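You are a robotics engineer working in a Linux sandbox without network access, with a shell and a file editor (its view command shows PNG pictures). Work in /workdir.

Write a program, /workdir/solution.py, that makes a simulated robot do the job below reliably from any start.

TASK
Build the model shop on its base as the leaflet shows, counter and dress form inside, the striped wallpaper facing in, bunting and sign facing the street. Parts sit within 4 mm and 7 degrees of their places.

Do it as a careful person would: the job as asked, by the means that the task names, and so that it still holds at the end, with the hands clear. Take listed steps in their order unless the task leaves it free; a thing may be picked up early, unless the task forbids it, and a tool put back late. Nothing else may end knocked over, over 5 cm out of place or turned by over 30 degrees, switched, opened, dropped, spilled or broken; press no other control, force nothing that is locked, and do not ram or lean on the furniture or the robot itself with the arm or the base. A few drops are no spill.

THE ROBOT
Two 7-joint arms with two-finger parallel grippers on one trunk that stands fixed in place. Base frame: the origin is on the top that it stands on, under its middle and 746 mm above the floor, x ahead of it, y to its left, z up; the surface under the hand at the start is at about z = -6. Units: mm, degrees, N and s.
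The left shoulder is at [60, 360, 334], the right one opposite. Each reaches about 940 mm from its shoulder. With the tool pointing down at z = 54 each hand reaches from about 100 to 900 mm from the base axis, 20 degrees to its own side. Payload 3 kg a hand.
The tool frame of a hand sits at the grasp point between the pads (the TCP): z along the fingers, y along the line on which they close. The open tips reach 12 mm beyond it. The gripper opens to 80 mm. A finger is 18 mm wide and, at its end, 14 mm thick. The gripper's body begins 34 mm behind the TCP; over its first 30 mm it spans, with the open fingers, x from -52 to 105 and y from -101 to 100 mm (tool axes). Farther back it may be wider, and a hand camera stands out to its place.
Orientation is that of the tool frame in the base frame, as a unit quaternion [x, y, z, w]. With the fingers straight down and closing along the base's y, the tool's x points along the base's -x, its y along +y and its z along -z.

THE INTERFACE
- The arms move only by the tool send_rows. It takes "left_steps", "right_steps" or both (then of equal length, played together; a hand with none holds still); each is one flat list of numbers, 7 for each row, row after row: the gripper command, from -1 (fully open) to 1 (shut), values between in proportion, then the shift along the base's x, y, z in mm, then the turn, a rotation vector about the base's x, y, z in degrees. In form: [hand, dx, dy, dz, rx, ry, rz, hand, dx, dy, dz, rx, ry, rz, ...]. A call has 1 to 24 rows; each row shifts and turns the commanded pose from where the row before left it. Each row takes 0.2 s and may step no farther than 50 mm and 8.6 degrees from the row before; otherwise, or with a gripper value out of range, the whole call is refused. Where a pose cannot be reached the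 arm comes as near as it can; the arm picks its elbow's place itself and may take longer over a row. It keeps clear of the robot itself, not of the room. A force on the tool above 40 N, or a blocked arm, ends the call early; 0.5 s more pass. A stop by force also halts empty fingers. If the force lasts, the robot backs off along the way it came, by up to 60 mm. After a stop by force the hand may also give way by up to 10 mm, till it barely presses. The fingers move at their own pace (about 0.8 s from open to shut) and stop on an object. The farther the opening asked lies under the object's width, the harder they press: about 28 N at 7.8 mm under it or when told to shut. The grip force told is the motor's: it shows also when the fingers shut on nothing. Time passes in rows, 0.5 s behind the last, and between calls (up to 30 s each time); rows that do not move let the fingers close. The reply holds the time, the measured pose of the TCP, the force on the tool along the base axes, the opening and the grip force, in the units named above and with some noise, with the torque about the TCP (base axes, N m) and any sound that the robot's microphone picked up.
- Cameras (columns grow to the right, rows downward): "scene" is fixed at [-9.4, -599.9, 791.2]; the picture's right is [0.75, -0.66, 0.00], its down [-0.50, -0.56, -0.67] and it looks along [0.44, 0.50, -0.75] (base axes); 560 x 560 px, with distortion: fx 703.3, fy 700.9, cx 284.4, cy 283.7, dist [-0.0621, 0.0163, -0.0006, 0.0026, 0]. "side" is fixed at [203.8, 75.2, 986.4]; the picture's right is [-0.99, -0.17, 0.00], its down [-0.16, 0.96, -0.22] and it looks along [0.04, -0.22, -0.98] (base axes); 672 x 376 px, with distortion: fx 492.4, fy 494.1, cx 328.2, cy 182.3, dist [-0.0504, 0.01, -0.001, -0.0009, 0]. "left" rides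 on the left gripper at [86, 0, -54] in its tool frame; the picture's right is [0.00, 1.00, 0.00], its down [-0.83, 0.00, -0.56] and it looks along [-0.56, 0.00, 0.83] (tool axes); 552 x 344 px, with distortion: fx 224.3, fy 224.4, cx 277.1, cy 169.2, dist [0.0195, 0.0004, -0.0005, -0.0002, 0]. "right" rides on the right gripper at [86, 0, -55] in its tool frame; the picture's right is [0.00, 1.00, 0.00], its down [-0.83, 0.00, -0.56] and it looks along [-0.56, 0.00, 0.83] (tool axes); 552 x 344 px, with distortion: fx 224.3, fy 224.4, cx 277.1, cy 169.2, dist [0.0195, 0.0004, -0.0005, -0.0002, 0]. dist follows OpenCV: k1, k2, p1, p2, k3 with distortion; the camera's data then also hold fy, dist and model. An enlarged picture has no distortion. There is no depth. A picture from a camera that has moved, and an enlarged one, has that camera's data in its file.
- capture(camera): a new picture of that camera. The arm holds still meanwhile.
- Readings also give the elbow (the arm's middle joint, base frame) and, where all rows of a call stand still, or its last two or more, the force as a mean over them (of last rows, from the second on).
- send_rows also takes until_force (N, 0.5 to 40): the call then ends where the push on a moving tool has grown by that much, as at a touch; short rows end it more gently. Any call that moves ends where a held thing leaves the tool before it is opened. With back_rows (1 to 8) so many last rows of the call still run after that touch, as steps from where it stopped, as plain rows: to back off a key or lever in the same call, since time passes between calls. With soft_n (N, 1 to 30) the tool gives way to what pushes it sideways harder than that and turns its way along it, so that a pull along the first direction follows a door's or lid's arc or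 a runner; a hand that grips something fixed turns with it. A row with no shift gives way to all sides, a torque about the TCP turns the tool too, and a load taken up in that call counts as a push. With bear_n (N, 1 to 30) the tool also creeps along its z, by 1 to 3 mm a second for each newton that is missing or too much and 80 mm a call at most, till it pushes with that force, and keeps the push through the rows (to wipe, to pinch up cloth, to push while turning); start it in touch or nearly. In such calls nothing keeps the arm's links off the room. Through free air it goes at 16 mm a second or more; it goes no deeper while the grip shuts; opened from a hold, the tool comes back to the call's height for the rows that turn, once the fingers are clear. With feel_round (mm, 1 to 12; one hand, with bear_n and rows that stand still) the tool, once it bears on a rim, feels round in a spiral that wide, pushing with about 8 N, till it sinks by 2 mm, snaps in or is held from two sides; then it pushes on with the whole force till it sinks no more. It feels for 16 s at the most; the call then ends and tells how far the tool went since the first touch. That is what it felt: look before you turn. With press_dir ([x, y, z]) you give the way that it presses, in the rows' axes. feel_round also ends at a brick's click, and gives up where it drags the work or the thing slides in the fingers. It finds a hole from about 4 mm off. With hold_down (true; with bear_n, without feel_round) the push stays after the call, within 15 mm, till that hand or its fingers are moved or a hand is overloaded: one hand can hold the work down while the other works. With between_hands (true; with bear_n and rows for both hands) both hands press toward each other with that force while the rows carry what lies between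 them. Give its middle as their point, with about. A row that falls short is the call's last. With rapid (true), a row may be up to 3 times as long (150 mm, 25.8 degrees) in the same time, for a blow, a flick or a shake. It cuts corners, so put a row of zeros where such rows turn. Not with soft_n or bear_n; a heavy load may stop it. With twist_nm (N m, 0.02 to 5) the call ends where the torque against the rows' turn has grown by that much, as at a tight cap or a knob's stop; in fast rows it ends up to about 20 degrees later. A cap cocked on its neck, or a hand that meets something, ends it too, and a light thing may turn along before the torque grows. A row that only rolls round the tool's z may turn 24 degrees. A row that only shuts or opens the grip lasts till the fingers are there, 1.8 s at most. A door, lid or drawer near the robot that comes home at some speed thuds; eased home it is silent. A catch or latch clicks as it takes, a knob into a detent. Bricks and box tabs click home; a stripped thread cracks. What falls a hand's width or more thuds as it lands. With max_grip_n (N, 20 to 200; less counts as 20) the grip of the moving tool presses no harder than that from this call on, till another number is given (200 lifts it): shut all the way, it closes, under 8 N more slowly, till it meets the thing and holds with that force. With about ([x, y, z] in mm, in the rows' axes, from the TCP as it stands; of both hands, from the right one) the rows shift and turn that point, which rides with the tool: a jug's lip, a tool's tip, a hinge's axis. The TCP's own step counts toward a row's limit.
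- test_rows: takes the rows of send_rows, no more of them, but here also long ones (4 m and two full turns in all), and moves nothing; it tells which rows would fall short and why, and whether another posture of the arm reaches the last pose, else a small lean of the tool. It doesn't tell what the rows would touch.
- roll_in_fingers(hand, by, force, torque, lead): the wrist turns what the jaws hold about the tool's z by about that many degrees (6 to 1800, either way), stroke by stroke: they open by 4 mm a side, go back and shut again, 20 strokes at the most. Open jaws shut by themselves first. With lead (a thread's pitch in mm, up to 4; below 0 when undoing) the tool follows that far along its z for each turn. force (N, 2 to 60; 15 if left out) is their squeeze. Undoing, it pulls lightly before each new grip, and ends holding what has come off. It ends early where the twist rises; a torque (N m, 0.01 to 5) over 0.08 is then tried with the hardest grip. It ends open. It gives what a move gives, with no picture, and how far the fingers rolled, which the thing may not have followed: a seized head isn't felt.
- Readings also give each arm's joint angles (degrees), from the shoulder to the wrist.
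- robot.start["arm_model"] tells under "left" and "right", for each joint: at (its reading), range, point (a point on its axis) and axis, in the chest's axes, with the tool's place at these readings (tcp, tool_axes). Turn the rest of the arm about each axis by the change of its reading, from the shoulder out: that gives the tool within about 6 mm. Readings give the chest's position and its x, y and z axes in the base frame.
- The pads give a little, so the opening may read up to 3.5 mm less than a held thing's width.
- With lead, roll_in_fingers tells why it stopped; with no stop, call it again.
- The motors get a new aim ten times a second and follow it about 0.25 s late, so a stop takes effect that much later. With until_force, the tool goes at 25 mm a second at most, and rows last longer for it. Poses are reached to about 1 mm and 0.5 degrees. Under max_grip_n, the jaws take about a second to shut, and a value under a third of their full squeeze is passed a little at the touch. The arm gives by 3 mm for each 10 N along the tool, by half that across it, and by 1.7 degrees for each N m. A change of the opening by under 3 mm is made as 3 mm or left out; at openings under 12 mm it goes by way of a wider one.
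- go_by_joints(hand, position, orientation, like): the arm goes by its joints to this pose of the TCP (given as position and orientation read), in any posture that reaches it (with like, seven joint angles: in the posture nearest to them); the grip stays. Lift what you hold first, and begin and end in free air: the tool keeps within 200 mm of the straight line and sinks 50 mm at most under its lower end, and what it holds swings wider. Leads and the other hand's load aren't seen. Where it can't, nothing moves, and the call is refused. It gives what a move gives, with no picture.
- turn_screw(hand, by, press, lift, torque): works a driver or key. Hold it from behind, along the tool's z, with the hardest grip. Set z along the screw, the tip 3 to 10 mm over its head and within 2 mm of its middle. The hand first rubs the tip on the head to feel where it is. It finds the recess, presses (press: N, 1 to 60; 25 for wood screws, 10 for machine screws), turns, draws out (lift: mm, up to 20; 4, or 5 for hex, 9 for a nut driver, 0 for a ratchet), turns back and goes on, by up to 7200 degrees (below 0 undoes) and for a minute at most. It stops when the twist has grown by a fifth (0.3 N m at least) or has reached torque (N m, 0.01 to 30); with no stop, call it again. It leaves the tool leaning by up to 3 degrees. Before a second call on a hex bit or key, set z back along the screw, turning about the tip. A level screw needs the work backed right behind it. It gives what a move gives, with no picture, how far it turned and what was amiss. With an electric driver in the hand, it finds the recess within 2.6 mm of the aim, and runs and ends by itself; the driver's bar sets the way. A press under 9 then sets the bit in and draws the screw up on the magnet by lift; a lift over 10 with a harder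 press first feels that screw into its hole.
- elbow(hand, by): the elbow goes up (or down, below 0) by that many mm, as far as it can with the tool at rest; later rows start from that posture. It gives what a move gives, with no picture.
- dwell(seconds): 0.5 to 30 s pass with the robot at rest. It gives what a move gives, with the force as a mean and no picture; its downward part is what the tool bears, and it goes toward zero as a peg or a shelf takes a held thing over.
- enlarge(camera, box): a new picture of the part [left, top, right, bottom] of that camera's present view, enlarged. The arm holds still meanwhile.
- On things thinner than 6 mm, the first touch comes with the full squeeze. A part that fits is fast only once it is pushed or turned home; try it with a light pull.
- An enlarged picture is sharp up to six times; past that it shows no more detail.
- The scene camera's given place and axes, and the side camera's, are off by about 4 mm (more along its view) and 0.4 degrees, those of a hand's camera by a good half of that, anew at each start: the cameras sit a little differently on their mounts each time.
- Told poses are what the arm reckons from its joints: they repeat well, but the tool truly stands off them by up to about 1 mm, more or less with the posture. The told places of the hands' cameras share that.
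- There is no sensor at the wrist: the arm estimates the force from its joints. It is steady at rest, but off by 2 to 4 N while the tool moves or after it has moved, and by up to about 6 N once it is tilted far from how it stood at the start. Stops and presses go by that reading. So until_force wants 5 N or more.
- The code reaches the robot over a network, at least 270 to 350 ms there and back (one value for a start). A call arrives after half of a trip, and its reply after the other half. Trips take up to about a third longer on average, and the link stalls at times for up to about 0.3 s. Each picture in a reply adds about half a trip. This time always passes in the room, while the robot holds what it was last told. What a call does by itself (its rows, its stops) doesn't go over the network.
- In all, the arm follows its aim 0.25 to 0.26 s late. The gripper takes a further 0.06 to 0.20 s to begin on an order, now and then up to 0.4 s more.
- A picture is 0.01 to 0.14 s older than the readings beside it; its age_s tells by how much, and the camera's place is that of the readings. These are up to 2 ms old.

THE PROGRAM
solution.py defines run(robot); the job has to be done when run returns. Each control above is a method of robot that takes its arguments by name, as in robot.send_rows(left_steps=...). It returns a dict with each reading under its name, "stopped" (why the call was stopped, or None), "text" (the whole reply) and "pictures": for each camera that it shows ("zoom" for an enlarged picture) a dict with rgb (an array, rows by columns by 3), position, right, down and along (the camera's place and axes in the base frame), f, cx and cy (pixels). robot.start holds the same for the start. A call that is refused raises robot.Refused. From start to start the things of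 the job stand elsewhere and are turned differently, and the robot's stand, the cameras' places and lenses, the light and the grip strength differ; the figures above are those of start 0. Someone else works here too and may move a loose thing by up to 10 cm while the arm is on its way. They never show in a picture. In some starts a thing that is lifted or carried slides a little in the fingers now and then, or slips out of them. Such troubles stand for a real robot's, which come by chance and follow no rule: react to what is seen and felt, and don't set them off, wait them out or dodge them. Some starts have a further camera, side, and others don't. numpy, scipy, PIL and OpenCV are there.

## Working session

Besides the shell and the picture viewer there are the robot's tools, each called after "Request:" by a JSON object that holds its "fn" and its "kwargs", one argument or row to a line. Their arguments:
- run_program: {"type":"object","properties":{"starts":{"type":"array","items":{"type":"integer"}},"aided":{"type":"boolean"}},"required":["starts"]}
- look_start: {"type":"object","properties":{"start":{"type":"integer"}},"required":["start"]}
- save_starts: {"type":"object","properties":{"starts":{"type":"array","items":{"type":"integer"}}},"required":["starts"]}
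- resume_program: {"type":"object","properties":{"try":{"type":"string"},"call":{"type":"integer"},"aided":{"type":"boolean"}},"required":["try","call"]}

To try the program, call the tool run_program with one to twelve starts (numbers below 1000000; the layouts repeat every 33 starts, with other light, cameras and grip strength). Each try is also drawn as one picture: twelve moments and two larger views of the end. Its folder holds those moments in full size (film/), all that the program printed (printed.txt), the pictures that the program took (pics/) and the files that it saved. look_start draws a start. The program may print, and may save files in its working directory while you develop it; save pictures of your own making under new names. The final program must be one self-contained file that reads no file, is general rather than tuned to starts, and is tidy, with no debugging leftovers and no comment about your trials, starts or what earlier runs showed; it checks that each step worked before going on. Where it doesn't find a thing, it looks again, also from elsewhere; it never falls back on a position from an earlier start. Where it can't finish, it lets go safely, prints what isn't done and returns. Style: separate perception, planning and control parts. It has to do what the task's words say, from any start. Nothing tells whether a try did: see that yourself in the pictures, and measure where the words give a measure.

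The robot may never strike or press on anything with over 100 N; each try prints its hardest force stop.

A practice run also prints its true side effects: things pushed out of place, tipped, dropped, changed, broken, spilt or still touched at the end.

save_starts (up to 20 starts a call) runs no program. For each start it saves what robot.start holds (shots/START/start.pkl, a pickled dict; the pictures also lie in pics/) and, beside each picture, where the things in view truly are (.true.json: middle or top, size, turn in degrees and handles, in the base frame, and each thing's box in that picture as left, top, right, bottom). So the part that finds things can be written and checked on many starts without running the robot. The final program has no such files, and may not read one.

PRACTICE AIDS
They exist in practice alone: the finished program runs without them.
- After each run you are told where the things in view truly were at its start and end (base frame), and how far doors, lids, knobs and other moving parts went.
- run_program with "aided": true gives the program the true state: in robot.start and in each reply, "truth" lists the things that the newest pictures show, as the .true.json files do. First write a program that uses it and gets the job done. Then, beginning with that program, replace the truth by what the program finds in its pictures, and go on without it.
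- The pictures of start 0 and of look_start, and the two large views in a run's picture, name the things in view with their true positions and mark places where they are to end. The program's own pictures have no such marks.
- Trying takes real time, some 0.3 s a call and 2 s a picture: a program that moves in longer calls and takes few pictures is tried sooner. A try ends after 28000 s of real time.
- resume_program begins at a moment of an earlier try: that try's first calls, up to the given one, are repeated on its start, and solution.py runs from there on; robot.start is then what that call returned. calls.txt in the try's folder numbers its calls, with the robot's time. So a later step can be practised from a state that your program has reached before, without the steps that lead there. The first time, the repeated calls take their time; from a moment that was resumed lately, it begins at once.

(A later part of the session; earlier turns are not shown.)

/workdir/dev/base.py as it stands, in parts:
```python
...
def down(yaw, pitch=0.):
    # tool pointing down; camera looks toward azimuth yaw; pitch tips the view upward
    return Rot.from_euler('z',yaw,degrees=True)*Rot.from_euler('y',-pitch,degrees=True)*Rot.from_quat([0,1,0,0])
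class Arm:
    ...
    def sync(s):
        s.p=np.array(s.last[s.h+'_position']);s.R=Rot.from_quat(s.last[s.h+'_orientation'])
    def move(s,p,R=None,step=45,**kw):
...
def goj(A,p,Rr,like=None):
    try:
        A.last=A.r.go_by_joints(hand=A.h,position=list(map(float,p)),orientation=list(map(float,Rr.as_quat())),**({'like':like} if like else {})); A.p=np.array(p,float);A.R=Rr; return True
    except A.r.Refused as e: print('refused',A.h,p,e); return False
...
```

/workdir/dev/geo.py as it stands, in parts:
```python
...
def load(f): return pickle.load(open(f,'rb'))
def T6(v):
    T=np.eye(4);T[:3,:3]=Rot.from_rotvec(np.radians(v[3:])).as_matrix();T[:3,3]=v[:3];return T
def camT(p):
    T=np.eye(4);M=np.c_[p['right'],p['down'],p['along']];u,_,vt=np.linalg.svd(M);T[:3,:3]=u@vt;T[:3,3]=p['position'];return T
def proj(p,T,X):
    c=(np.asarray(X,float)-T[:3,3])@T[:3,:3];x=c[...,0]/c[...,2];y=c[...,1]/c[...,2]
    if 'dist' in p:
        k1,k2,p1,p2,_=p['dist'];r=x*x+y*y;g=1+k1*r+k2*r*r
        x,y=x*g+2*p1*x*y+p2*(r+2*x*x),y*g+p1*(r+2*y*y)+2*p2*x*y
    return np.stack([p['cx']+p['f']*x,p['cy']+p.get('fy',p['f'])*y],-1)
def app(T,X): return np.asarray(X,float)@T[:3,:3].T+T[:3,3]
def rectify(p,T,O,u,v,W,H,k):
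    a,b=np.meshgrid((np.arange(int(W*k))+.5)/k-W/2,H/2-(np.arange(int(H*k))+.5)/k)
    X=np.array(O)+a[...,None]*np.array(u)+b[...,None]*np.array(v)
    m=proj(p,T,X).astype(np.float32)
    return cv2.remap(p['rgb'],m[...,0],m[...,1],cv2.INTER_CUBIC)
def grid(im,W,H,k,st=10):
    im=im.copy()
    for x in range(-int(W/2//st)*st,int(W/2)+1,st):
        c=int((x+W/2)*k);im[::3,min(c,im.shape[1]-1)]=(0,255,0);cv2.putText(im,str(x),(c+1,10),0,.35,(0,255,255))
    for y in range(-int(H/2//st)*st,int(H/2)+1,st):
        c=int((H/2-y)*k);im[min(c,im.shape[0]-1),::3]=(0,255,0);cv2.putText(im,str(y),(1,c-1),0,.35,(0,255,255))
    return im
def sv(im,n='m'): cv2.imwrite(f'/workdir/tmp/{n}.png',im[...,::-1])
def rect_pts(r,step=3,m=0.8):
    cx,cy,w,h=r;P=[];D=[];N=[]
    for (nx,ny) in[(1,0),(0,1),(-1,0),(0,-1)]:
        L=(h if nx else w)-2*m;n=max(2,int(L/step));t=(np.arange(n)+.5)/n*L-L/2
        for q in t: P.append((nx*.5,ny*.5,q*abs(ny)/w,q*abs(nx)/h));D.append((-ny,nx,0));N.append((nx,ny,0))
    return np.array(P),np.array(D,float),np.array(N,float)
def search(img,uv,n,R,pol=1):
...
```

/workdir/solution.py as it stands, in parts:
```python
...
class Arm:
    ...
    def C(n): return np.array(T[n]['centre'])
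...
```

View /workdir/tmp/m.png

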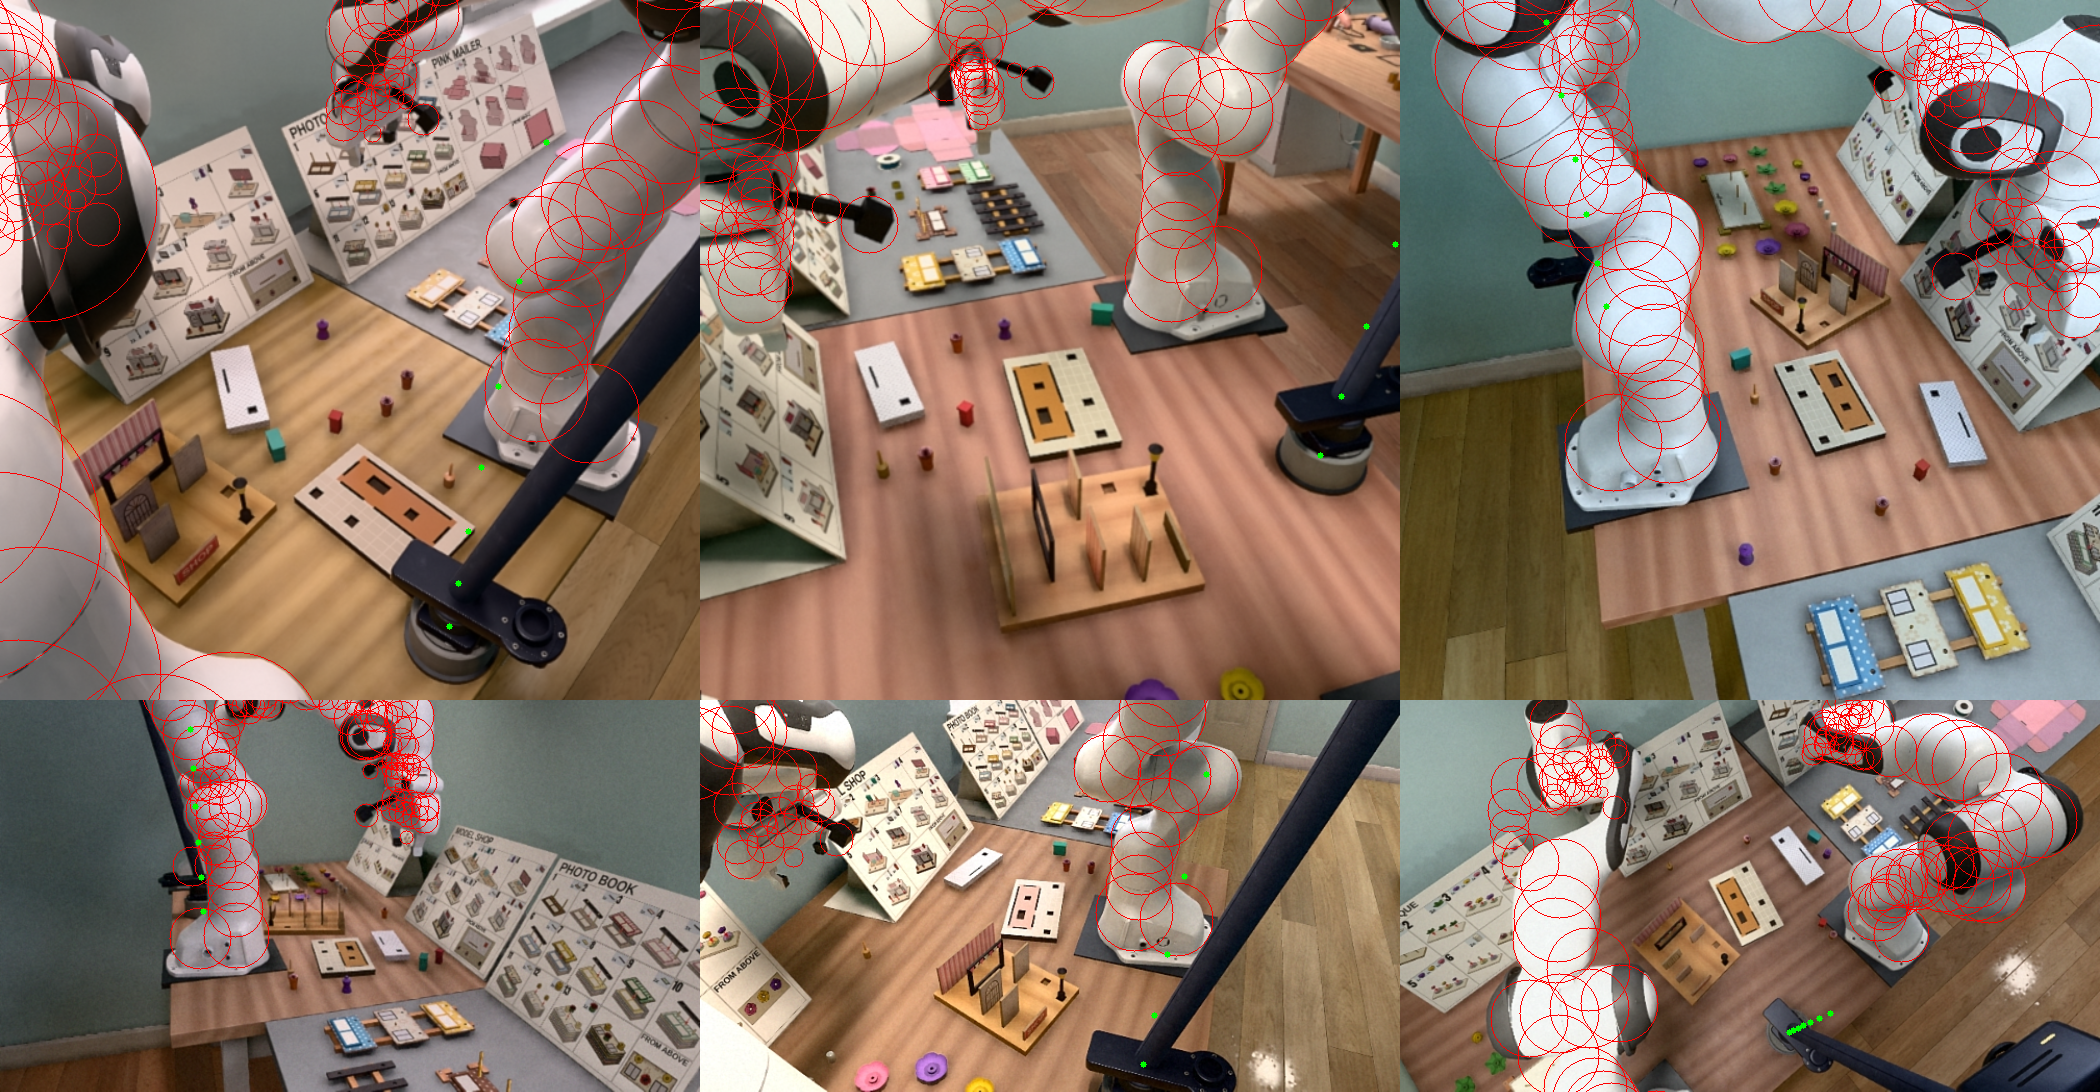

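```bash
cd /workdir; mkdir -p dev/src; cat > dev/src/00_head.py <<'E'
"""Builds the model shop on its base, step by step as the leaflet shows.

Sections: geometry, the kit, perception, planning, control, the job.
Lengths are in mm, angles in degrees, poses are 4 x 4 matrices.
"""
import itertools
from dataclasses import dataclass, field

import cv2
import numpy as np
from scipy import ndimage
from scipy.optimize import least_squares
from scipy.spatial.transform import Rotation

# =============================================================================
# Geometry
# =============================================================================

UP = np.array([0.0, 0.0, 1.0])


def pose(x=0.0, y=0.0, z=0.0, rx=0.0, ry=0.0, rz=0.0):
    """Pose from a shift and a rotation vector."""
    T = np.eye(4)
    T[:3, :3] = cv2.Rodrigues(np.radians([rx, ry, rz]))[0]
    T[:3, 3] = x, y, z
    return T


def inverse(T):
    out = np.eye(4)
    out[:3, :3] = T[:3, :3].T
    out[:3, 3] = -T[:3, :3].T @ T[:3, 3]
    return out


def apply(T, points):
    return np.asarray(points, float) @ T[:3, :3].T + T[:3, 3]


def shifted(T, by):
    out = T.copy()
    out[:3, 3] += by
    return out


def turn_between(A, B):
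    """Rotation vector, in the outer frame, that turns pose A into pose B."""
    return Rotation.from_matrix(B[:3, :3] @ A[:3, :3].T).as_rotvec(degrees=True)


def yaw_of(T):
    return np.degrees(np.arctan2(T[1, 0], T[0, 0]))


def angle_between(a, b):
    return np.degrees(np.arccos(np.clip(unit(a) @ unit(b), -1, 1)))


def norm(v):
    return np.linalg.norm(v, axis=-1)


def unit(v):
    v = np.asarray(v, float)
    return v / np.maximum(norm(v), 1e-9)[..., None]


def dot(a, b):
    return np.einsum("...i,...i->...", a, b)


def wrap(angle, period=360.0):
    return (angle + period / 2) % period - period / 2

E
cat > dev/src/40_kin.py <<'E'

# =============================================================================
# Planning: the arms
# =============================================================================

MIRROR = np.diag([1.0, -1.0, 1.0, 1.0])
LINKS = [(0, 334, 0), (0, 0, -90), (0, 316, 90), (82.5, 0, 90), (-82.5, 384, -90), (0, 0, 90), (88, 0, 90)]
FLANGE_TO_TCP = pose(z=207, rz=180)
PEDESTAL = np.array([60.0, -360.0, 0.0])
JOINT_SIGN = np.array([1, 1, 1, -1, 1, -1, 1])
JOINT_ZERO = np.array([0, 0, 0, 0, 0, 180, 0])
JOINT_LOW = np.array([-164, -99, -164, 6, -164, -33, -209])
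JOINT_HIGH = np.array([164, 99, 164, 174, 164, 179, 119])

# Balls (x, y, z, radius) that cover each link; 8 is the hand, in the tool frame.
LINK_BALLS = {
    0: [(0, 0, 30, 72), (0, 0, 105, 60), (-80, 0, 45, 78)],
    1: [(0, -75, 0, 55), (0, -30, 0, 58), (0, 0, -120, 60), (0, 0, -170, 57), (0, -25, -65, 58)],
    2: [(0, 0, 30, 58), (0, 0, 75, 55), (0, -120, 0, 60), (0, -170, 0, 58), (0, -65, 25, 58)],
    3: [(0, 0, -60, 55), (0, 0, -100, 58), (82, 60, 0, 52), (82, 20, 0, 54), (40, 30, -35, 55)],
    4: [(0, 0, 20, 54), (0, 0, 60, 52), (-82, 95, 0, 58), (-82, 60, 0, 55), (-40, 35, 30, 55)],
    5: [(0, 35, 0, 50), (0, 80, 0, 48), (0, 0, -220, 56), (0, 35, -175, 46), (0, 70, -135, 34),
        (0, 85, -95, 34), (0, 90, -50, 38)],
    6: [(0, 0, 5, 48), (45, 10, 0, 48), (88, 35, 0, 46), (88, -10, 0, 46)],
    8: [(0, 0, -130, 46), (0, -55, -122, 30), (0, 55, -122, 30), (86, 0, -56, 24), (55, 0, -75, 12),
        (-36, 0, -67, 24), (0, 0, -8, 14)] + [(0, y, z, 25) for y in (-77, -38, 0, 38, 77) for z in (-55, -80)],
}
BALL_LINK = np.array([link for link, balls in LINK_BALLS.items() for _ in balls])
BALL_PLACE = np.array([[*ball[:3], 1] for balls in LINK_BALLS.values() for ball in balls], float)
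BALL_RADIUS = np.array([ball[3] for balls in LINK_BALLS.values() for ball in balls], float)
# The post between the arms: its foot, its bracket and the mast that leans back.
POST_BALLS = np.array([(0, 0, 15, 60), (25, 0, 95, 38), (-30, 0, 95, 38), (-80, 0, 95, 38)]
                      + [(-0.3 * (z - 100), 0, z, 32) for z in range(140, 900, 45)], float)


def link_frames(hand, joints):
    """Frames 0 to 7 and the tool frame, for any array of postures."""
    angles = np.radians(JOINT_SIGN * np.asarray(joints, float) + JOINT_ZERO)
    T = np.broadcast_to(pose(*PEDESTAL), angles.shape[:-1] + (4, 4))
    frames = [T]
    for k, (a, d, twist) in enumerate(LINKS):
        spin = np.zeros(T.shape)
        spin[..., 0, 0] = spin[..., 1, 1] = np.cos(angles[..., k])
        spin[..., 1, 0] = np.sin(angles[..., k])
        spin[..., 0, 1] = -spin[..., 1, 0]
        spin[..., 2, 2] = spin[..., 3, 3] = 1
        T = T @ (pose(x=a, rx=twist) @ pose(z=d)) @ spin
        frames.append(T)
    frames = np.stack(frames + [T @ FLANGE_TO_TCP], -3)
    return MIRROR @ frames if hand == "left" else frames


def tool_pose(hand, joints):
    T = link_frames(hand, joints)[..., 8, :, :]
    return T @ MIRROR if hand == "left" else T


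def arm_balls(hand, joints):
    return dot(link_frames(hand, joints)[..., BALL_LINK, :3, :], BALL_PLACE[:, None, :])


def postures(hand, T, wrist_angles=np.arange(-204.0, 119.0, 6.0)):
    """All postures within the joint limits that put the tool at T, one row each."""
    flange = (MIRROR @ T @ MIRROR if hand == "left" else T) @ inverse(FLANGE_TO_TCP)
    q7, bend, flip = (g.ravel() for g in np.meshgrid(np.radians(wrist_angles), [1, -1], [1, -1]))
    c7, s7 = np.cos(q7)[:, None], np.sin(q7)[:, None]
    x6, y6 = c7 * flange[:3, 0] - s7 * flange[:3, 1], -flange[:3, 2]
    reach = flange[:3, 3] - 88 * x6 - PEDESTAL - 334 * UP
    upper, fore = np.hypot(316, 82.5), np.hypot(384, 82.5)
    with np.errstate(invalid="ignore", divide="ignore"):
        q4 = (-np.arctan2(82.5, 316) - np.arctan2(82.5, 384)
              - np.arccos((dot(reach, reach) - upper ** 2 - fore ** 2) / (2 * upper * fore)))
        c4, s4 = np.cos(q4)[:, None], np.sin(q4)[:, None]
        across, along = 316 * s4 + 82.5 * c4 - 82.5, 316 * c4 - 82.5 * s4 + 384
        u, v = dot(reach, x6), reach @ y6
        q6 = np.arctan2(u, v) + bend * np.arccos(along[:, 0] / np.hypot(u, v))
        c6, s6 = np.cos(q6)[:, None], np.sin(q6)[:, None]
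        z5, x5 = s6 * x6 + c6 * y6, c6 * x6 - s6 * y6
        x4 = (reach - along * z5) / across
        q5 = np.arctan2(-dot(x5, np.cross(x4, z5)), dot(x5, x4))
        z3, x3 = s4 * x4 + c4 * z5, c4 * x4 - s4 * z5
        q1, q2 = np.arctan2(flip * z3[:, 1], flip * z3[:, 0]), flip * np.arccos(np.clip(z3[:, 2], -1, 1))
        x2 = np.stack([np.cos(q2) * np.cos(q1), np.cos(q2) * np.sin(q1), -np.sin(q2)], -1)
        q3 = np.arctan2(np.cos(q1) * x3[:, 1] - np.sin(q1) * x3[:, 0], dot(x3, x2))
        joints = (np.degrees(np.stack([q1, q2, q3, q4, q5, q6, q7], -1)) - JOINT_ZERO) * JOINT_SIGN
        joints[:, 5] = wrap(joints[:, 5] - 73) + 73
        return joints[((joints > JOINT_LOW) & (joints < JOINT_HIGH)).all(1)]

E
cat > dev/lib.py <<'E'
import glob
def source(pats=('*',)):
    fs=sorted(set(f for p in pats for f in glob.glob(f'/workdir/dev/src/{p}.py')))
    return ''.join(open(f).read() for f in fs)
E
python3 - <<'E'
import sys,time; sys.path.insert(0,'/workdir/dev')
import lib; exec(lib.source())
np.set_printoptions(precision=2,suppress=True,linewidth=150)
for h,q in[('left',[72.6, -23.8, -47.6, 149.8, 52.6, 35.1, -107.1]),('right',[-42.4, -75.8, 86.4, 173.7, 84.7, 76.1, -48.3])]:
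    T=tool_pose(h,q);print(T[:3,3],Rotation.from_matrix(T[:3,:3]).as_quat());print(postures(h,T,[q[6]]))
    t=time.time();Q=postures(h,T);print(len(Q),time.time()-t,abs(tool_pose(h,Q)-T).max());t=time.time();arm_balls(h,Q);print(time.time()-t)
E
cat dev/src/00_head.py dev/src/40_kin.py dev/base.py > solution.py; cat >> solution.py <<'E'
def TT(p,R):
    T=np.eye(4);T[:3,:3]=R.as_matrix();T[:3,3]=p;return T
def best(h,T,q0=None):
    Q=postures(h,T)
    if not len(Q): return None
    c=np.sum(((Q-[0,0,0,110,0,60,-45])/[150,90,90,90,90,100,200])**2,1) if q0 is None else np.sum((Q-q0)**2,1)
    return Q[np.argmin(c)]
def run(robot):
    L=Arm(robot,'left');R=Arm(robot,'right');out=[]
    def go(A,p,Rr):
        q=best(A.h,TT(p,Rr))
        if q is None: print('noik',A.h,p); return False
        ok=goj(A,p,Rr,[float(v) for v in q])
        if ok: print('go',A.h,np.round(np.array(A.last[A.h+'_joint angles'])-q,1),np.round(A.last[A.h+'_position']-A.p,1),A.last['time'])
        return ok
    def push(A,d):
        n=int(np.ceil(np.linalg.norm(d)/15));r=robot.send_rows(**{A.h+'_steps':[-1,*map(float,np.array(d)/n),0,0,0]*n});A.last=r;A.sync()
        why=[l for l in r['text'].split('\n') if 'reach' in l or 'stopped' in l]
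        out.append((A.h,r['left_joint angles'],r['right_joint angles'],why));print('push',A.h,r[A.h+'_position'],why)
        A.move(A.p-unit(d)*40,step=20)
    go(R,[400,-450,450],down(0))
    for yaw in (0,-45,-90,-135,180):
        for p,d in [([330,-330,130],[-250,0,0]),([140,-130,150],[0,-200,0]),([260,-20,150],[-250,0,0])]:
            if go(L,np.array(p)+[30,0,150],down(yaw)): L.move(p);push(L,d);L.move(np.array(p)+[30,0,150])
    go(L,[400,400,400],down(0))
    for yaw,pitch in[(0,0),(90,0),(180,0),(180,30),(0,-30),(-60,0),(180,45)]:
        for p,d in [([400,-360,100],[-330,0,0]),([160,-620,100],[-80,220,0])]:
            y=yaw+(-70 if p[1]<-500 else 0)
            if go(R,np.array(p)+[0,0,150],down(y,pitch)): R.move(p);push(R,d);R.move(p);R.move(np.array(p)+[0,0,150])
    pickle.dump(out,open('bound.pkl','wb'))
    go(R,[400,-250,200],down(0))
    for d in [[0,0,-50],[1,0,0],[.3,0,0],[.3,0,0],[-.3,0,0],[-.3,0,0],[0,.5,0],[0,-.5,0],[0,0,.5],[0,0,-.5],[0,0,0],[0,0,0]]:
        R.move(R.p+d);print(d,np.round(R.last['right_position']-R.p,1),R.last['right_orientation'])
    r=robot.dwell(seconds=1);print(np.round(r['right_position']-R.p,1))
    for rows in ([-1,-250,0,-100,0,0,0],[-1,-220,-110,-100,0,0,0],[-1,0,0,0,0,0,170],[-1,0,0,0,0,0,-170],[-1,900,0,0,0,0,0]): print(robot.test_rows(right_steps=rows)['text'])
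E
```

```text
[450.03 100.24 299.29] [ 0.64  0.64 -0.3   0.3 ]
[[-107.4   23.8  132.4  149.8   52.6   35.1 -107.1]
 [  72.6  -23.8  -47.6  149.8   52.6   35.1 -107.1]]
40 0.0003437995910644531 3.979039320256561e-13
0.0004870891571044922
[ 313.49 -299.24  125.97] [-0.11  0.99 -0.    0.  ]
[[137.6  75.8 -93.6 173.7  84.7  76.1 -48.3]
 [-42.4 -75.8  86.4 173.7  84.7  76.1 -48.3]]
18 0.0002930164337158203 5.115907697472721e-13
0.00021696090698242188
```

Request:
{"fn": "run_program", "kwargs": {
  "starts": [20],
  "aided": true
}}

```text
start 20: the program ran to its end; ended at 319 s after 160 calls; force stops 0; side effects: none; picture: runs/008_start20/film.png
truly, at the start (base frame, mm): shop base middle [223.0, -132.0, -2.0], turned 48.0 degrees; shop counter middle [390.0, -273.0, 6.0], turned 153.0 degrees; dress form stand middle [411.0, -160.0, 12.0], turned -166.0 degrees; dress form middle [311.0, -334.0, 7.0], turned -179.0 degrees; long shop wall middle [371.0, 140.0, 34.0], turned -89.0 degrees; short shop wall middle [240.0, 182.0, 34.0], turned -89.0 degrees; short shop wall middle [284.0, 96.0, 34.0], turned -89.0 degrees; gate panel middle [283.0, 178.0, 34.0], turned -89.0 degrees; window panel middle [327.0, 140.0, 34.0], turned -89.0 degrees; shop roof middle [420.0, -45.0, 0.0], turned -77.0 degrees; shop sign middle [196.0, 172.0, 12.0], turned -89.0 degrees; chimney middle [364.0, -135.0, 7.0], turned -75.0 degrees; rose pot middle [173.0, -278.0, 6.0], turned -4.0 degrees; rose pot middle [438.0, -195.0, 6.0], turned 80.0 degrees; street lamp middle [197.0, 95.0, 37.0], turned -89.0 degrees; shop leaflet middle [688.0, -105.0, 121.0], turned -91.0 degrees
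truly, at the end (base frame, mm): shop base middle [223.0, -132.0, -2.0], turned 48.0 degrees; shop counter middle [390.0, -273.0, 6.0], turned 153.0 degrees; dress form stand middle [411.0, -160.0, 12.0], turned -166.0 degrees; dress form middle [311.0, -334.0, 7.0], turned -179.0 degrees; long shop wall middle [371.0, 140.0, 34.0], turned -89.0 degrees; short shop wall middle [240.0, 182.0, 34.0], turned -89.0 degrees; short shop wall middle [284.0, 96.0, 34.0], turned -89.0 degrees; gate panel middle [283.0, 178.0, 34.0], turned -89.0 degrees; window panel middle [327.0, 140.0, 34.0], turned -89.0 degrees; shop roof middle [420.0, -45.0, 0.0], turned -77.0 degrees; shop sign middle [196.0, 172.0, 12.0], turned -89.0 degrees; chimney middle [364.0, -135.0, 7.0], turned -75.0 degrees; rose pot middle [173.0, -278.0, 6.0], turned -4.0 degrees; rose pot middle [438.0, -195.0, 6.0], turned 80.0 degrees; street lamp middle [197.0, 95.0, 37.0], turned -89.0 degrees; book page middle [452.0, -489.0, 5.0], turned -84.0 degrees
short by 8.0 mm and 0.0 degrees)']
go right [-0.7 -0.1  0.8  0.2  0.6 -0.2 -0.5] [-0.5  0.2 -0.2] 244.1
push right [317.2, -359.8, 100.4] ['right hand out of reach, approached as far as the arm can: row 6 (row 6: joint 4 at its end (1 is at the shoulder); short by 8.0 mm and 0.0 degrees)']
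go right [ 0.3 -0.  -0.6  0.  -0.2  0.1  0.1] [-0.3  0.5 -0.1] 256.2
push right [152.0, -599.3, 99.7] ['right hand out of reach, approached as far as the arm can: row 2 (row 2: joint 4 at its end (1 is at the shoulder); short by 7.0 mm and 0.0 degrees)']
go right [-6.7  0.2  6.7 -0.1 -0.   0.1  0.1] [-0.1 -0.4 -0.2] 270.6
push right [174.9, -360.9, 100.1] ["right hand out of reach, approached as far as the arm can: row 16 (row 16: the arm would meet the robot's body; short by 15.0 mm and 0.0 degrees)"]
go right [-0.7  0.1  0.8  0.  -0.  -0.1 -0.1] [ 0.  -0.7  0.1] 287.3
push right [104.6, -466.1, 99.4] ["right hand out of reach, approached as far as the arm can: row 12 (row 12: the arm would meet the robot's body; short by 12.0 mm and 0.0 degrees)"]
go right [-1.   0.1  1.1 -0.2  0.5  0.2 -0.2] [0.2 0.2 0. ] 302.6
[0, 0, -50] [ 0.  -0.4  0. ] [0.001, 1.0, -0.001, -0.002]
[1, 0, 0] [ 0.4 -0.6 -0.3] [0.001, 1.0, -0.001, -0.002]
[0.3, 0, 0] [ 0.2 -0.6 -0.2] [0.001, 1.0, -0.001, -0.001]
[0.3, 0, 0] [-0.1 -0.6 -0.3] [0.001, 1.0, -0.001, -0.001]
[-0.3, 0, 0] [ 0.2 -0.6 -0.3] [0.001, 1.0, -0.001, -0.001]
[-0.3, 0, 0] [ 0.5 -0.6 -0.3] [0.001, 1.0, -0.001, -0.001]
[0, 0.5, 0] [ 0.5 -1.1 -0.3] [0.001, 1.0, -0.001, -0.001]
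[0, -0.5, 0] [ 0.5 -0.6 -0.3] [0.001, 1.0, -0.001, -0.001]
[0, 0, 0.5] [ 0.5 -0.6 -0.8] [0.001, 1.0, -0.001, -0.001]
[0, 0, -0.5] [ 0.5 -0.6 -0.3] [0.001, 1.0, -0.001, -0.001]
[0, 0, 0] [ 0.5 -0.6 -0.3] [0.001, 1.0, -0.001, -0.001]
[0, 0, 0] [ 0.5 -0.6 -0.3] [0.001, 1.0, -0.001, -0.001]
[ 0.5 -0.6 -0.3]
right hand would fall short: row 1 (row 1: joint 4 at its end (1 is at the shoulder); short by 154.0 mm and 0.0 degrees; no clear posture reaches the last pose from here)
right hand would fall short: row 1 (row 1: the arm would meet the robot's body; short by 156.0 mm and 0.0 degrees; no clear posture reaches the last pose from here)
every row is in reach
right hand would fall short: row 1 (row 1: the arm would meet the robot's body; short by 0.0 mm and 21.0 degrees; another posture of the arm reaches the last pose)
right hand would fall short: row 1 (row 1: the arm is stretched; short by 442.0 mm and 0.0 degrees; no clear posture reaches the last pose from here)
```

```bash
cd /workdir; grep -E "^(go|noik|refused)" runs/008_start20/printed.txt | cut -c1-110 | head -40; python3 - <<'E'
import sys,pickle; sys.path.insert(0,'/workdir/dev')
import lib; exec(lib.source())
np.set_printoptions(precision=0,suppress=True,linewidth=150)
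for h,ql,qr,why in pickle.load(open('/workdir/runs/008_start20/bound.pkl','rb')):
    q=ql if h=='left' else qr;B=arm_balls(h,q);O=arm_balls('right' if h=='left' else 'left',qr if h=='left' else ql)
    def md(A,ra,la,C,rc,lc):
        D=norm(A[:,None]-C[None])-ra[:,None]-rc[None];i,j=np.unravel_index(D.argmin(),D.shape);return f'{D.min():.0f}({la[i]}:{i},{lc[j]})'
    far=BALL_LINK>=5;near=BALL_LINK<=2
    print(h,tool_pose(h,q)[:3,3],np.array(q),'other',md(B,BALL_RADIUS,BALL_LINK,O,BALL_RADIUS,BALL_LINK),'self',md(B[far],BALL_RADIUS[far],BALL_LINK[far],B[near],BALL_RADIUS[near],BALL_LINK[near]),'post',md(B,BALL_RADIUS,BALL_LINK,POST_BALLS[:,:3],POST_BALLS[:,3],range(99)),why[0].split(': ',2)[-1][:45] if why else '')
E
```

```text
go right [ 0.1 -0.1  0.   0.1 -0.2 -0.1  0.2] [-0.5 -0.1 -0.5] 1.7
refused left [ 360 -330  280] it found no way there; nothing moved
go left [ 2.   0.3 -1.8  0.  -0.3 -0.1  0.4] [-0.7 -0.3  0.2] 4.3
go left [-0.1  0.1  0.1 -0.   0.   0.1 -0.1] [ 0.2  0.1 -0.3] 12.8
refused left [ 360 -330  280] it found no way there; nothing moved
go left [-2.7  0.   2.7 -0.1  0.2  0.3  0. ] [-0.1  0.1 -0.4] 23.2
go left [-2.4 -0.2  2.3  0.1  1.1 -0.1 -1. ] [ 0.1  0.1 -0.1] 30.8
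refused left [ 360 -330  280] it found no way there; nothing moved
go left [ 1.1  0.1 -1.1  0.  -0.1 -0.1  0.2] [-0.2 -0.4  0.5] 44.4
go left [ 0.1 -0.2 -0.   0.3 -0.2 -0.3  0. ] [ 0.1  0.7 -0.3] 52.5
refused left [ 360 -330  280] it found no way there; nothing moved
go left [-1.   0.   0.9 -0.1  0.3  0.1 -0.2] [0.6 0.1 0.5] 64.2
go left [-1.  -0.   0.8  0.   0.6  0.  -0.5] [ 0.   0.3 -0.2] 73.0
refused left [ 360 -330  280] it found no way there; nothing moved
go left [-2.   0.1  2.  -0.1  0.3 -0.1  0. ] [-0.5 -0.9  0.2] 84.6
go left [ 0.6  0.1 -0.4 -0.  -0.2 -0.1  0.1] [-0.2 -0.4 -0.2] 93.3
go left [ 0.4 -0.  -0.4 -0.1 -0.3  0.1  0.3] [-0.2 -0.1  0.5] 106.8
go right [-0.7 -0.   0.8 -0.   0.4  0.1  0. ] [-0.1  0.   0.3] 108.7
go right [ 0.6  0.2 -0.8 -0.2 -0.4  0.3  0.1] [-0.7 -0.3  0. ] 121.0
go right [ 0.8 -0.  -0.9  0.1 -0.5 -0.1  0.4] [ 0.1 -0.1  0.2] 134.0
go right [ 1.5 -0.1 -1.9  0.1 -1.6 -0.2  1.1] [-0.2 -0.3 -0.4] 146.6
go right [ 1.3 -0.2 -1.3 -0.  -1.1  0.1  0.8] [-0.1  0.4  0.2] 160.1
go right [ 2.2 -0.5 -2.6 -0.1 -2.2  0.5  1.4] [ 0.   0.3 -0.3] 172.0
go right [ 1.7  0.2 -1.8 -0.2 -0.2  0.3  0.4] [ 0.3 -0.2  0. ] 182.5
go right [ 2.1 -0.4 -2.1  0.2 -0.6 -0.   0.8] [ 0.1  0.4 -0.3] 198.8
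go right [ 2.4  0.  -2.3 -0.1 -0.4 -0.   0.6] [0.7 0.5 0. ] 211.9
go right [ 0.5 -0.2 -0.7  0.2 -0.3 -0.  -0.2] [-0.9  0.4 -0.1] 227.6
go right [-0.7 -0.1  0.8  0.2  0.6 -0.2 -0.5] [-0.5  0.2 -0.2] 244.1
go right [ 0.3 -0.  -0.6  0.  -0.2  0.1  0.1] [-0.3  0.5 -0.1] 256.2
go right [-6.7  0.2  6.7 -0.1 -0.   0.1  0.1] [-0.1 -0.4 -0.2] 270.6
go right [-0.7  0.1  0.8  0.  -0.  -0.1 -0.1] [ 0.  -0.7  0.1] 287.3
go right [-1.   0.1  1.1 -0.2  0.5  0.2 -0.2] [0.2 0.2 0. ] 302.6
left [ 140. -193.  150.] [ 41.  23.  41. 125. -22.  40.  97.] other 15(8:36,2) self 176(5:2,2) post 92(5:29,9) the arm would meet the other arm; short by 9.
left [100. -20. 150.] [ 51.  -9.  35. 159.  10.  29.  77.] other 136(8:36,2) self 105(5:2,2) post -7(8:37,5) the arm would meet the robot's body; short by
left [ 139. -193.  150.] [ 57.  19.  24. 125. -12.  39.  46.] other 2(8:36,2) self 176(5:2,2) post 83(5:29,9) the arm would meet the other arm; short by 8.
left [ 25. -20. 150.] [ 92.  -7.   3. 160.   1.  28.  50.] other 166(8:36,2) self 104(5:2,2) post -11(8:38,6) the arm would meet the robot's body; short by
left [ 140. -192.  150.] [ 42.  22.  40. 125. -22.  40.   7.] other 16(6:33,2) self 176(5:2,2) post 90(5:29,9) the arm would meet the other arm; short by 9.
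left [ 97. -20. 150.] [ 52.  -9.  35. 159.  10.  28. -13.] other 166(6:33,2) self 105(5:2,2) post -3(8:49,5) the arm would meet the robot's body; short by
left [ 141. -193.  149.] [ 56.  19.  26. 125. -13.  38. -44.] other 16(6:33,2) self 176(5:2,2) post 85(5:29,9) the arm would meet the other arm; short by 7.
left [ 54. -20. 150.] [ 85.  -8.   6. 160.   2.  28. -46.] other 151(8:35,2) self 104(5:2,2) post -10(8:49,5) the arm would meet the robot's body; short by
left [ 140. -192.  150.] [ 85.  17.  -4. 126.   2.  37. -99.] other 15(8:35,2) self 175(5:2,2) post 76(5:28,10) the arm would meet the other arm; short by 10
left [ 54. -20. 149.] [ 82.  -8.   9. 160.   2.  28. -91.] other 136(8:35,2) self 104(5:2,2) post 1(8:39,5) the arm would meet the robot's body; short by
right [ 317. -360.  100.] [-58. -56.  88. 174.  84.  56. -50.] other 279(3:15,2) self 36(6:7,2) post 21(3:15,11) joint 4 at its end (1 is at the shoulder); sh
right [ 153. -598.  100.] [-126.  -70.   92.  174.   90.   70.  -50.] other 369(3:13,2) self 36(6:7,2) post 224(0:2,0) joint 4 at its end (1 is at the shoulder); sh
right [ 317. -361.  100.] [ -58.  -56.   88.  174.   84.   56. -140.] other 279(3:15,2) self 36(6:7,2) post 20(3:15,11) joint 4 at its end (1 is at the shoulder); sh
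right [ 153. -599.   99.] [-126.  -70.   92.  174.   90.   70. -140.] other 368(3:13,2) self 35(6:7,2) post 224(0:2,0) joint 4 at its end (1 is at the shoulder); sh
right [ 339. -360.   99.] [  50.  -19.  -67.  174.  -52.   22. -146.] other 490(2:9,2) self 13(5:6,1) post 224(0:2,0) the arm would meet the robot's body; short by
right [ 160. -620.  132.] [ -23.  -35.  -64.  174.  -56.   38. -143.] other 467(2:9,2) self 10(5:6,1) post 222(3:13,13) the arm would meet the robot's body; short by
right [ 229. -361.  100.] [  58.  -37.  -77.  174.  -45.   62. -148.] other 499(2:9,2) self 11(5:6,1) post 224(0:2,0) the arm would meet the robot's body; short by
right [ 123. -517.  100.] [ -11.  -38.  -78.  174.  -45.   62. -146.] other 462(2:9,2) self 10(5:6,1) post 224(0:2,0) the arm would meet the robot's body; short by
right [ 216. -360.  100.] [-59. -59.  88. 174.  61.  80. -43.] other 267(3:15,2) self 28(8:14,1) post 16(3:15,10) the arm would meet the robot's body; short by
right [ 112. -490.  101.] [-122.  -98.  100.  174.   77.  117.  -53.] other 341(3:13,2) self 12(8:14,1) post 197(3:13,6) joint 2, 4 at its end (1 is at the shoulder);
right [ 318. -360.  101.] [-58. -58.  89. 174.  85.  58.  10.] other 273(3:15,2) self 36(6:7,2) post 14(3:15,10) joint 4 at its end (1 is at the shoulder); sh
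right [ 152. -599.  100.] [-126.  -70.   92.  174.   90.   70.   10.] other 370(3:13,2) self 36(6:7,2) post 224(0:2,0) joint 4 at its end (1 is at the shoulder); sh
right [ 174. -361.  100.] [  64.  -35.  -84.  174.  -38.   71. -150.] other 507(2:9,2) self 14(5:6,1) post 224(0:2,0) the arm would meet the robot's body; short by
right [ 105. -466.   99.] [  -4.  -35.  -84.  174.  -38.   70. -149.] other 460(2:9,2) self 14(5:6,1) post 224(0:2,0) the arm would meet the robot's body; short by
```

```bash
cd /workdir; python3 - <<'E'
import sys; sys.path.insert(0,'/workdir/dev')
from geo import *
d='/workdir/runs/005_start0/'
def R(n,O,W,H,k,st):
    p=load(d+n+'.pkl');print(p['position']);im=rectify(p,camT(p),O,[-1,0,0],[0,0,1],W,H,k)
    return grid((255*(im/255.)**.7).astype(np.uint8),W,H,k,st)
A=[R('grip0',[450,-240,300],220,150,3.2,10),R('grip0',[450,-155,300],100,150,3.2,10),R('grip2',[450,-240,300],230,150,3.2,10)]
sv(np.hstack(A))
E
```

```text
[451.7  78.  296.2]
[451.7  78.  296.2]
[451.6  77.9 296.2]
```

View /workdir/tmp/m.png

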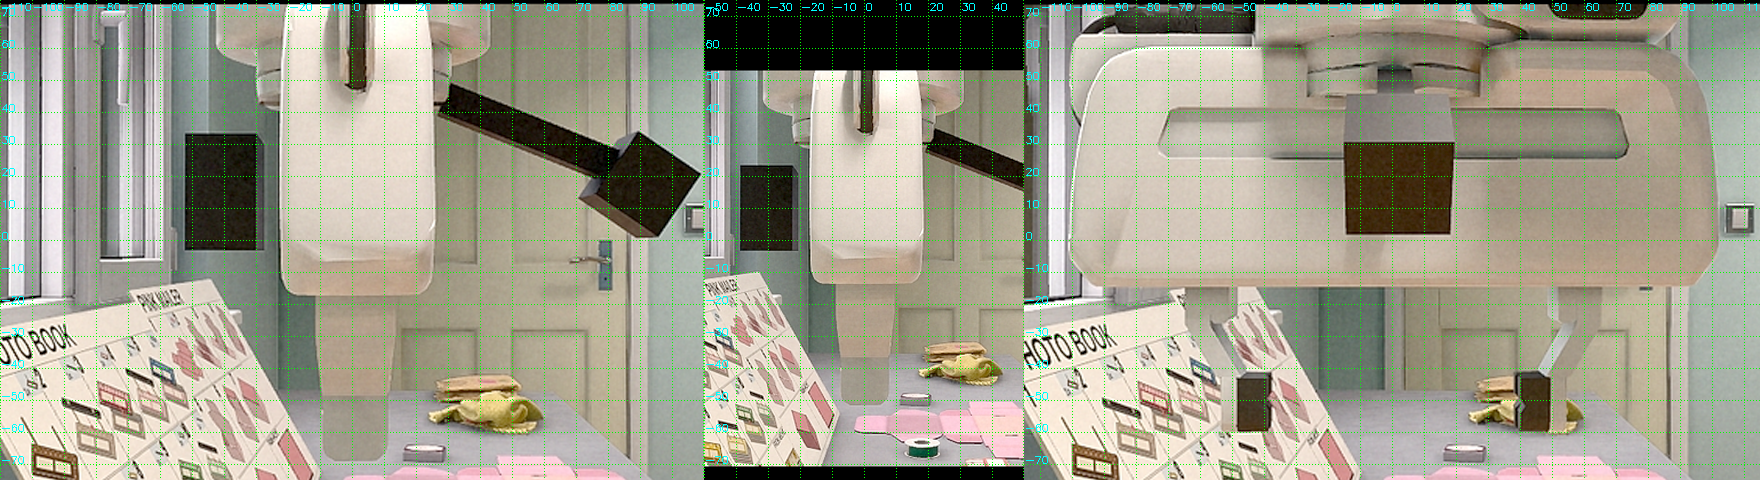

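```bash
cd /workdir; cat > dev/ba2.py <<'E'
import sys,glob; sys.path.insert(0,'/workdir/dev')
from geo import *
import ba_base
np.set_printoptions(precision=3,suppress=True,linewidth=150)
s=1.083
rects=np.array([[0,0,190,116],[0,47,136,4.2],[-73,22,4.2,30],[73,22,4.2,30],[-48,-3,40,4.2],[28,-3,80,4.2],[-30,26,30,16],[28,20,14,14],[-78,-36,14,14],[-18,-36,14,14],[78,-38,14,14]],float)
U=[rect_pts(r) for r in rects];idx=np.concatenate([[i]*len(u[0]) for i,u in enumerate(U)]);P=np.vstack([u[0] for u in U]);D=np.vstack([u[1] for u in U]);N=np.vstack([u[2] for u in U])
r_=rects[idx];X=np.c_[r_[:,0]+(P[:,0]+P[:,2])*r_[:,2],r_[:,1]+(P[:,1]+P[:,3])*r_[:,3],0*idx]
N=N*np.where(idx==0,-1,1)[:,None]
for h,d0 in(('left',[-1.45,-1.53,1,-0.14,-0.03,0.01]),('right',[1.22,1.61,1.45,-0.24,-0.28,-0.11])):
  V=[load(f) for f in sorted(glob.glob(f'/workdir/runs/006_start4/base*_{h}*.pkl'))]
  for gam in(1,2.2):
   I=[cv2.GaussianBlur((255*(p['rgb']/255.)**gam).astype(np.float32),(0,0),.8) for p in V]
   for freef in(0,1):
    v=np.r_[d0,154.6,-94.7,6.7,171.2,1.076,0,0,0,0,0,0]
    def pr(v,p,X):
        q=dict(p);q['f']=p['f']*(1+freef*v[11]/100);return proj(q,camT(p)@T6(v[:6]),app(T6(np.r_[v[6:9],0,0,v[9]]),X*v[10]))
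    for it in range(3):
        M=[]
        for p,im in zip(V,I):
            uv=pr(v,p,X);t=pr(v,p,X+D)-uv;n=np.c_[-t[:,1],t[:,0]];n/=np.linalg.norm(n,axis=1)[:,None];n*=np.sign(((pr(v,p,X+N)-uv)*n).sum(1))[:,None]
            o,g=search(im,uv,n,3);M.append((uv+o[:,None]*n,n,g>3))
        grow=lambda v:np.where(idx==0,v[12],np.where(idx<6,v[13],v[14]))[:,None]*N
        f=lambda v:np.concatenate([((pr(v,p,X+grow(v))-m[0])*m[1]).sum(1)[m[2]] for p,m in zip(V,M)])
        r=least_squares(f,v,loss='cauchy',f_scale=.5);v=r.x
    print(h,gam,freef,v[:15],np.median(abs(r.fun)))
E
python3 dev/ba2.py
```

```text
left 1 0 [  -2.219   -2.087   -1.674   -0.242    0.115   -0.245  154.634  -94.797    7.128  171.549    1.088 9206.892   -0.161   -0.136    0.005] 0.23723834872334854
left 1 1 [ -2.223  -2.064  -1.638  -0.237   0.116  -0.251 154.634 -94.797   7.132 171.554   1.089  -0.068  -0.161  -0.136   0.006] 0.2365672577824678
left 2.2 0 [   -2.229    -2.164    -1.792    -0.26      0.117    -0.247   154.661   -94.785     7.233   171.548     1.089 -3560.779    -0.044     0.101
     0.199] 0.19109104096887183
left 2.2 1 [ -2.224  -2.182  -1.801  -0.265   0.117  -0.245 154.661 -94.785   7.235 171.546   1.088   0.066  -0.044   0.101   0.199] 0.1909353316010739
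right 1 0 [   1.406    1.892   -1.337   -0.173   -0.316   -0.151  154.582  -94.736    6.322  171.116    1.085 2558.392   -0.19    -0.171   -0.029] 0.19114698771106783
right 1 1 [  1.384   2.017  -1.291  -0.15   -0.312  -0.158 154.58  -94.737   6.376 171.124   1.089  -0.386  -0.189  -0.171  -0.028] 0.19224788100198692
right 2.2 0 [  1.347   1.791  -1.666  -0.202  -0.305  -0.171 154.599 -94.726   6.511 171.134   1.086 107.173  -0.066   0.089   0.183] 0.17885801586742683
right 2.2 1 [  1.342   1.828  -1.599  -0.196  -0.304  -0.172 154.599 -94.726   6.521 171.136   1.087  -0.109  -0.066   0.089   0.183] 0.17729084276934087
```

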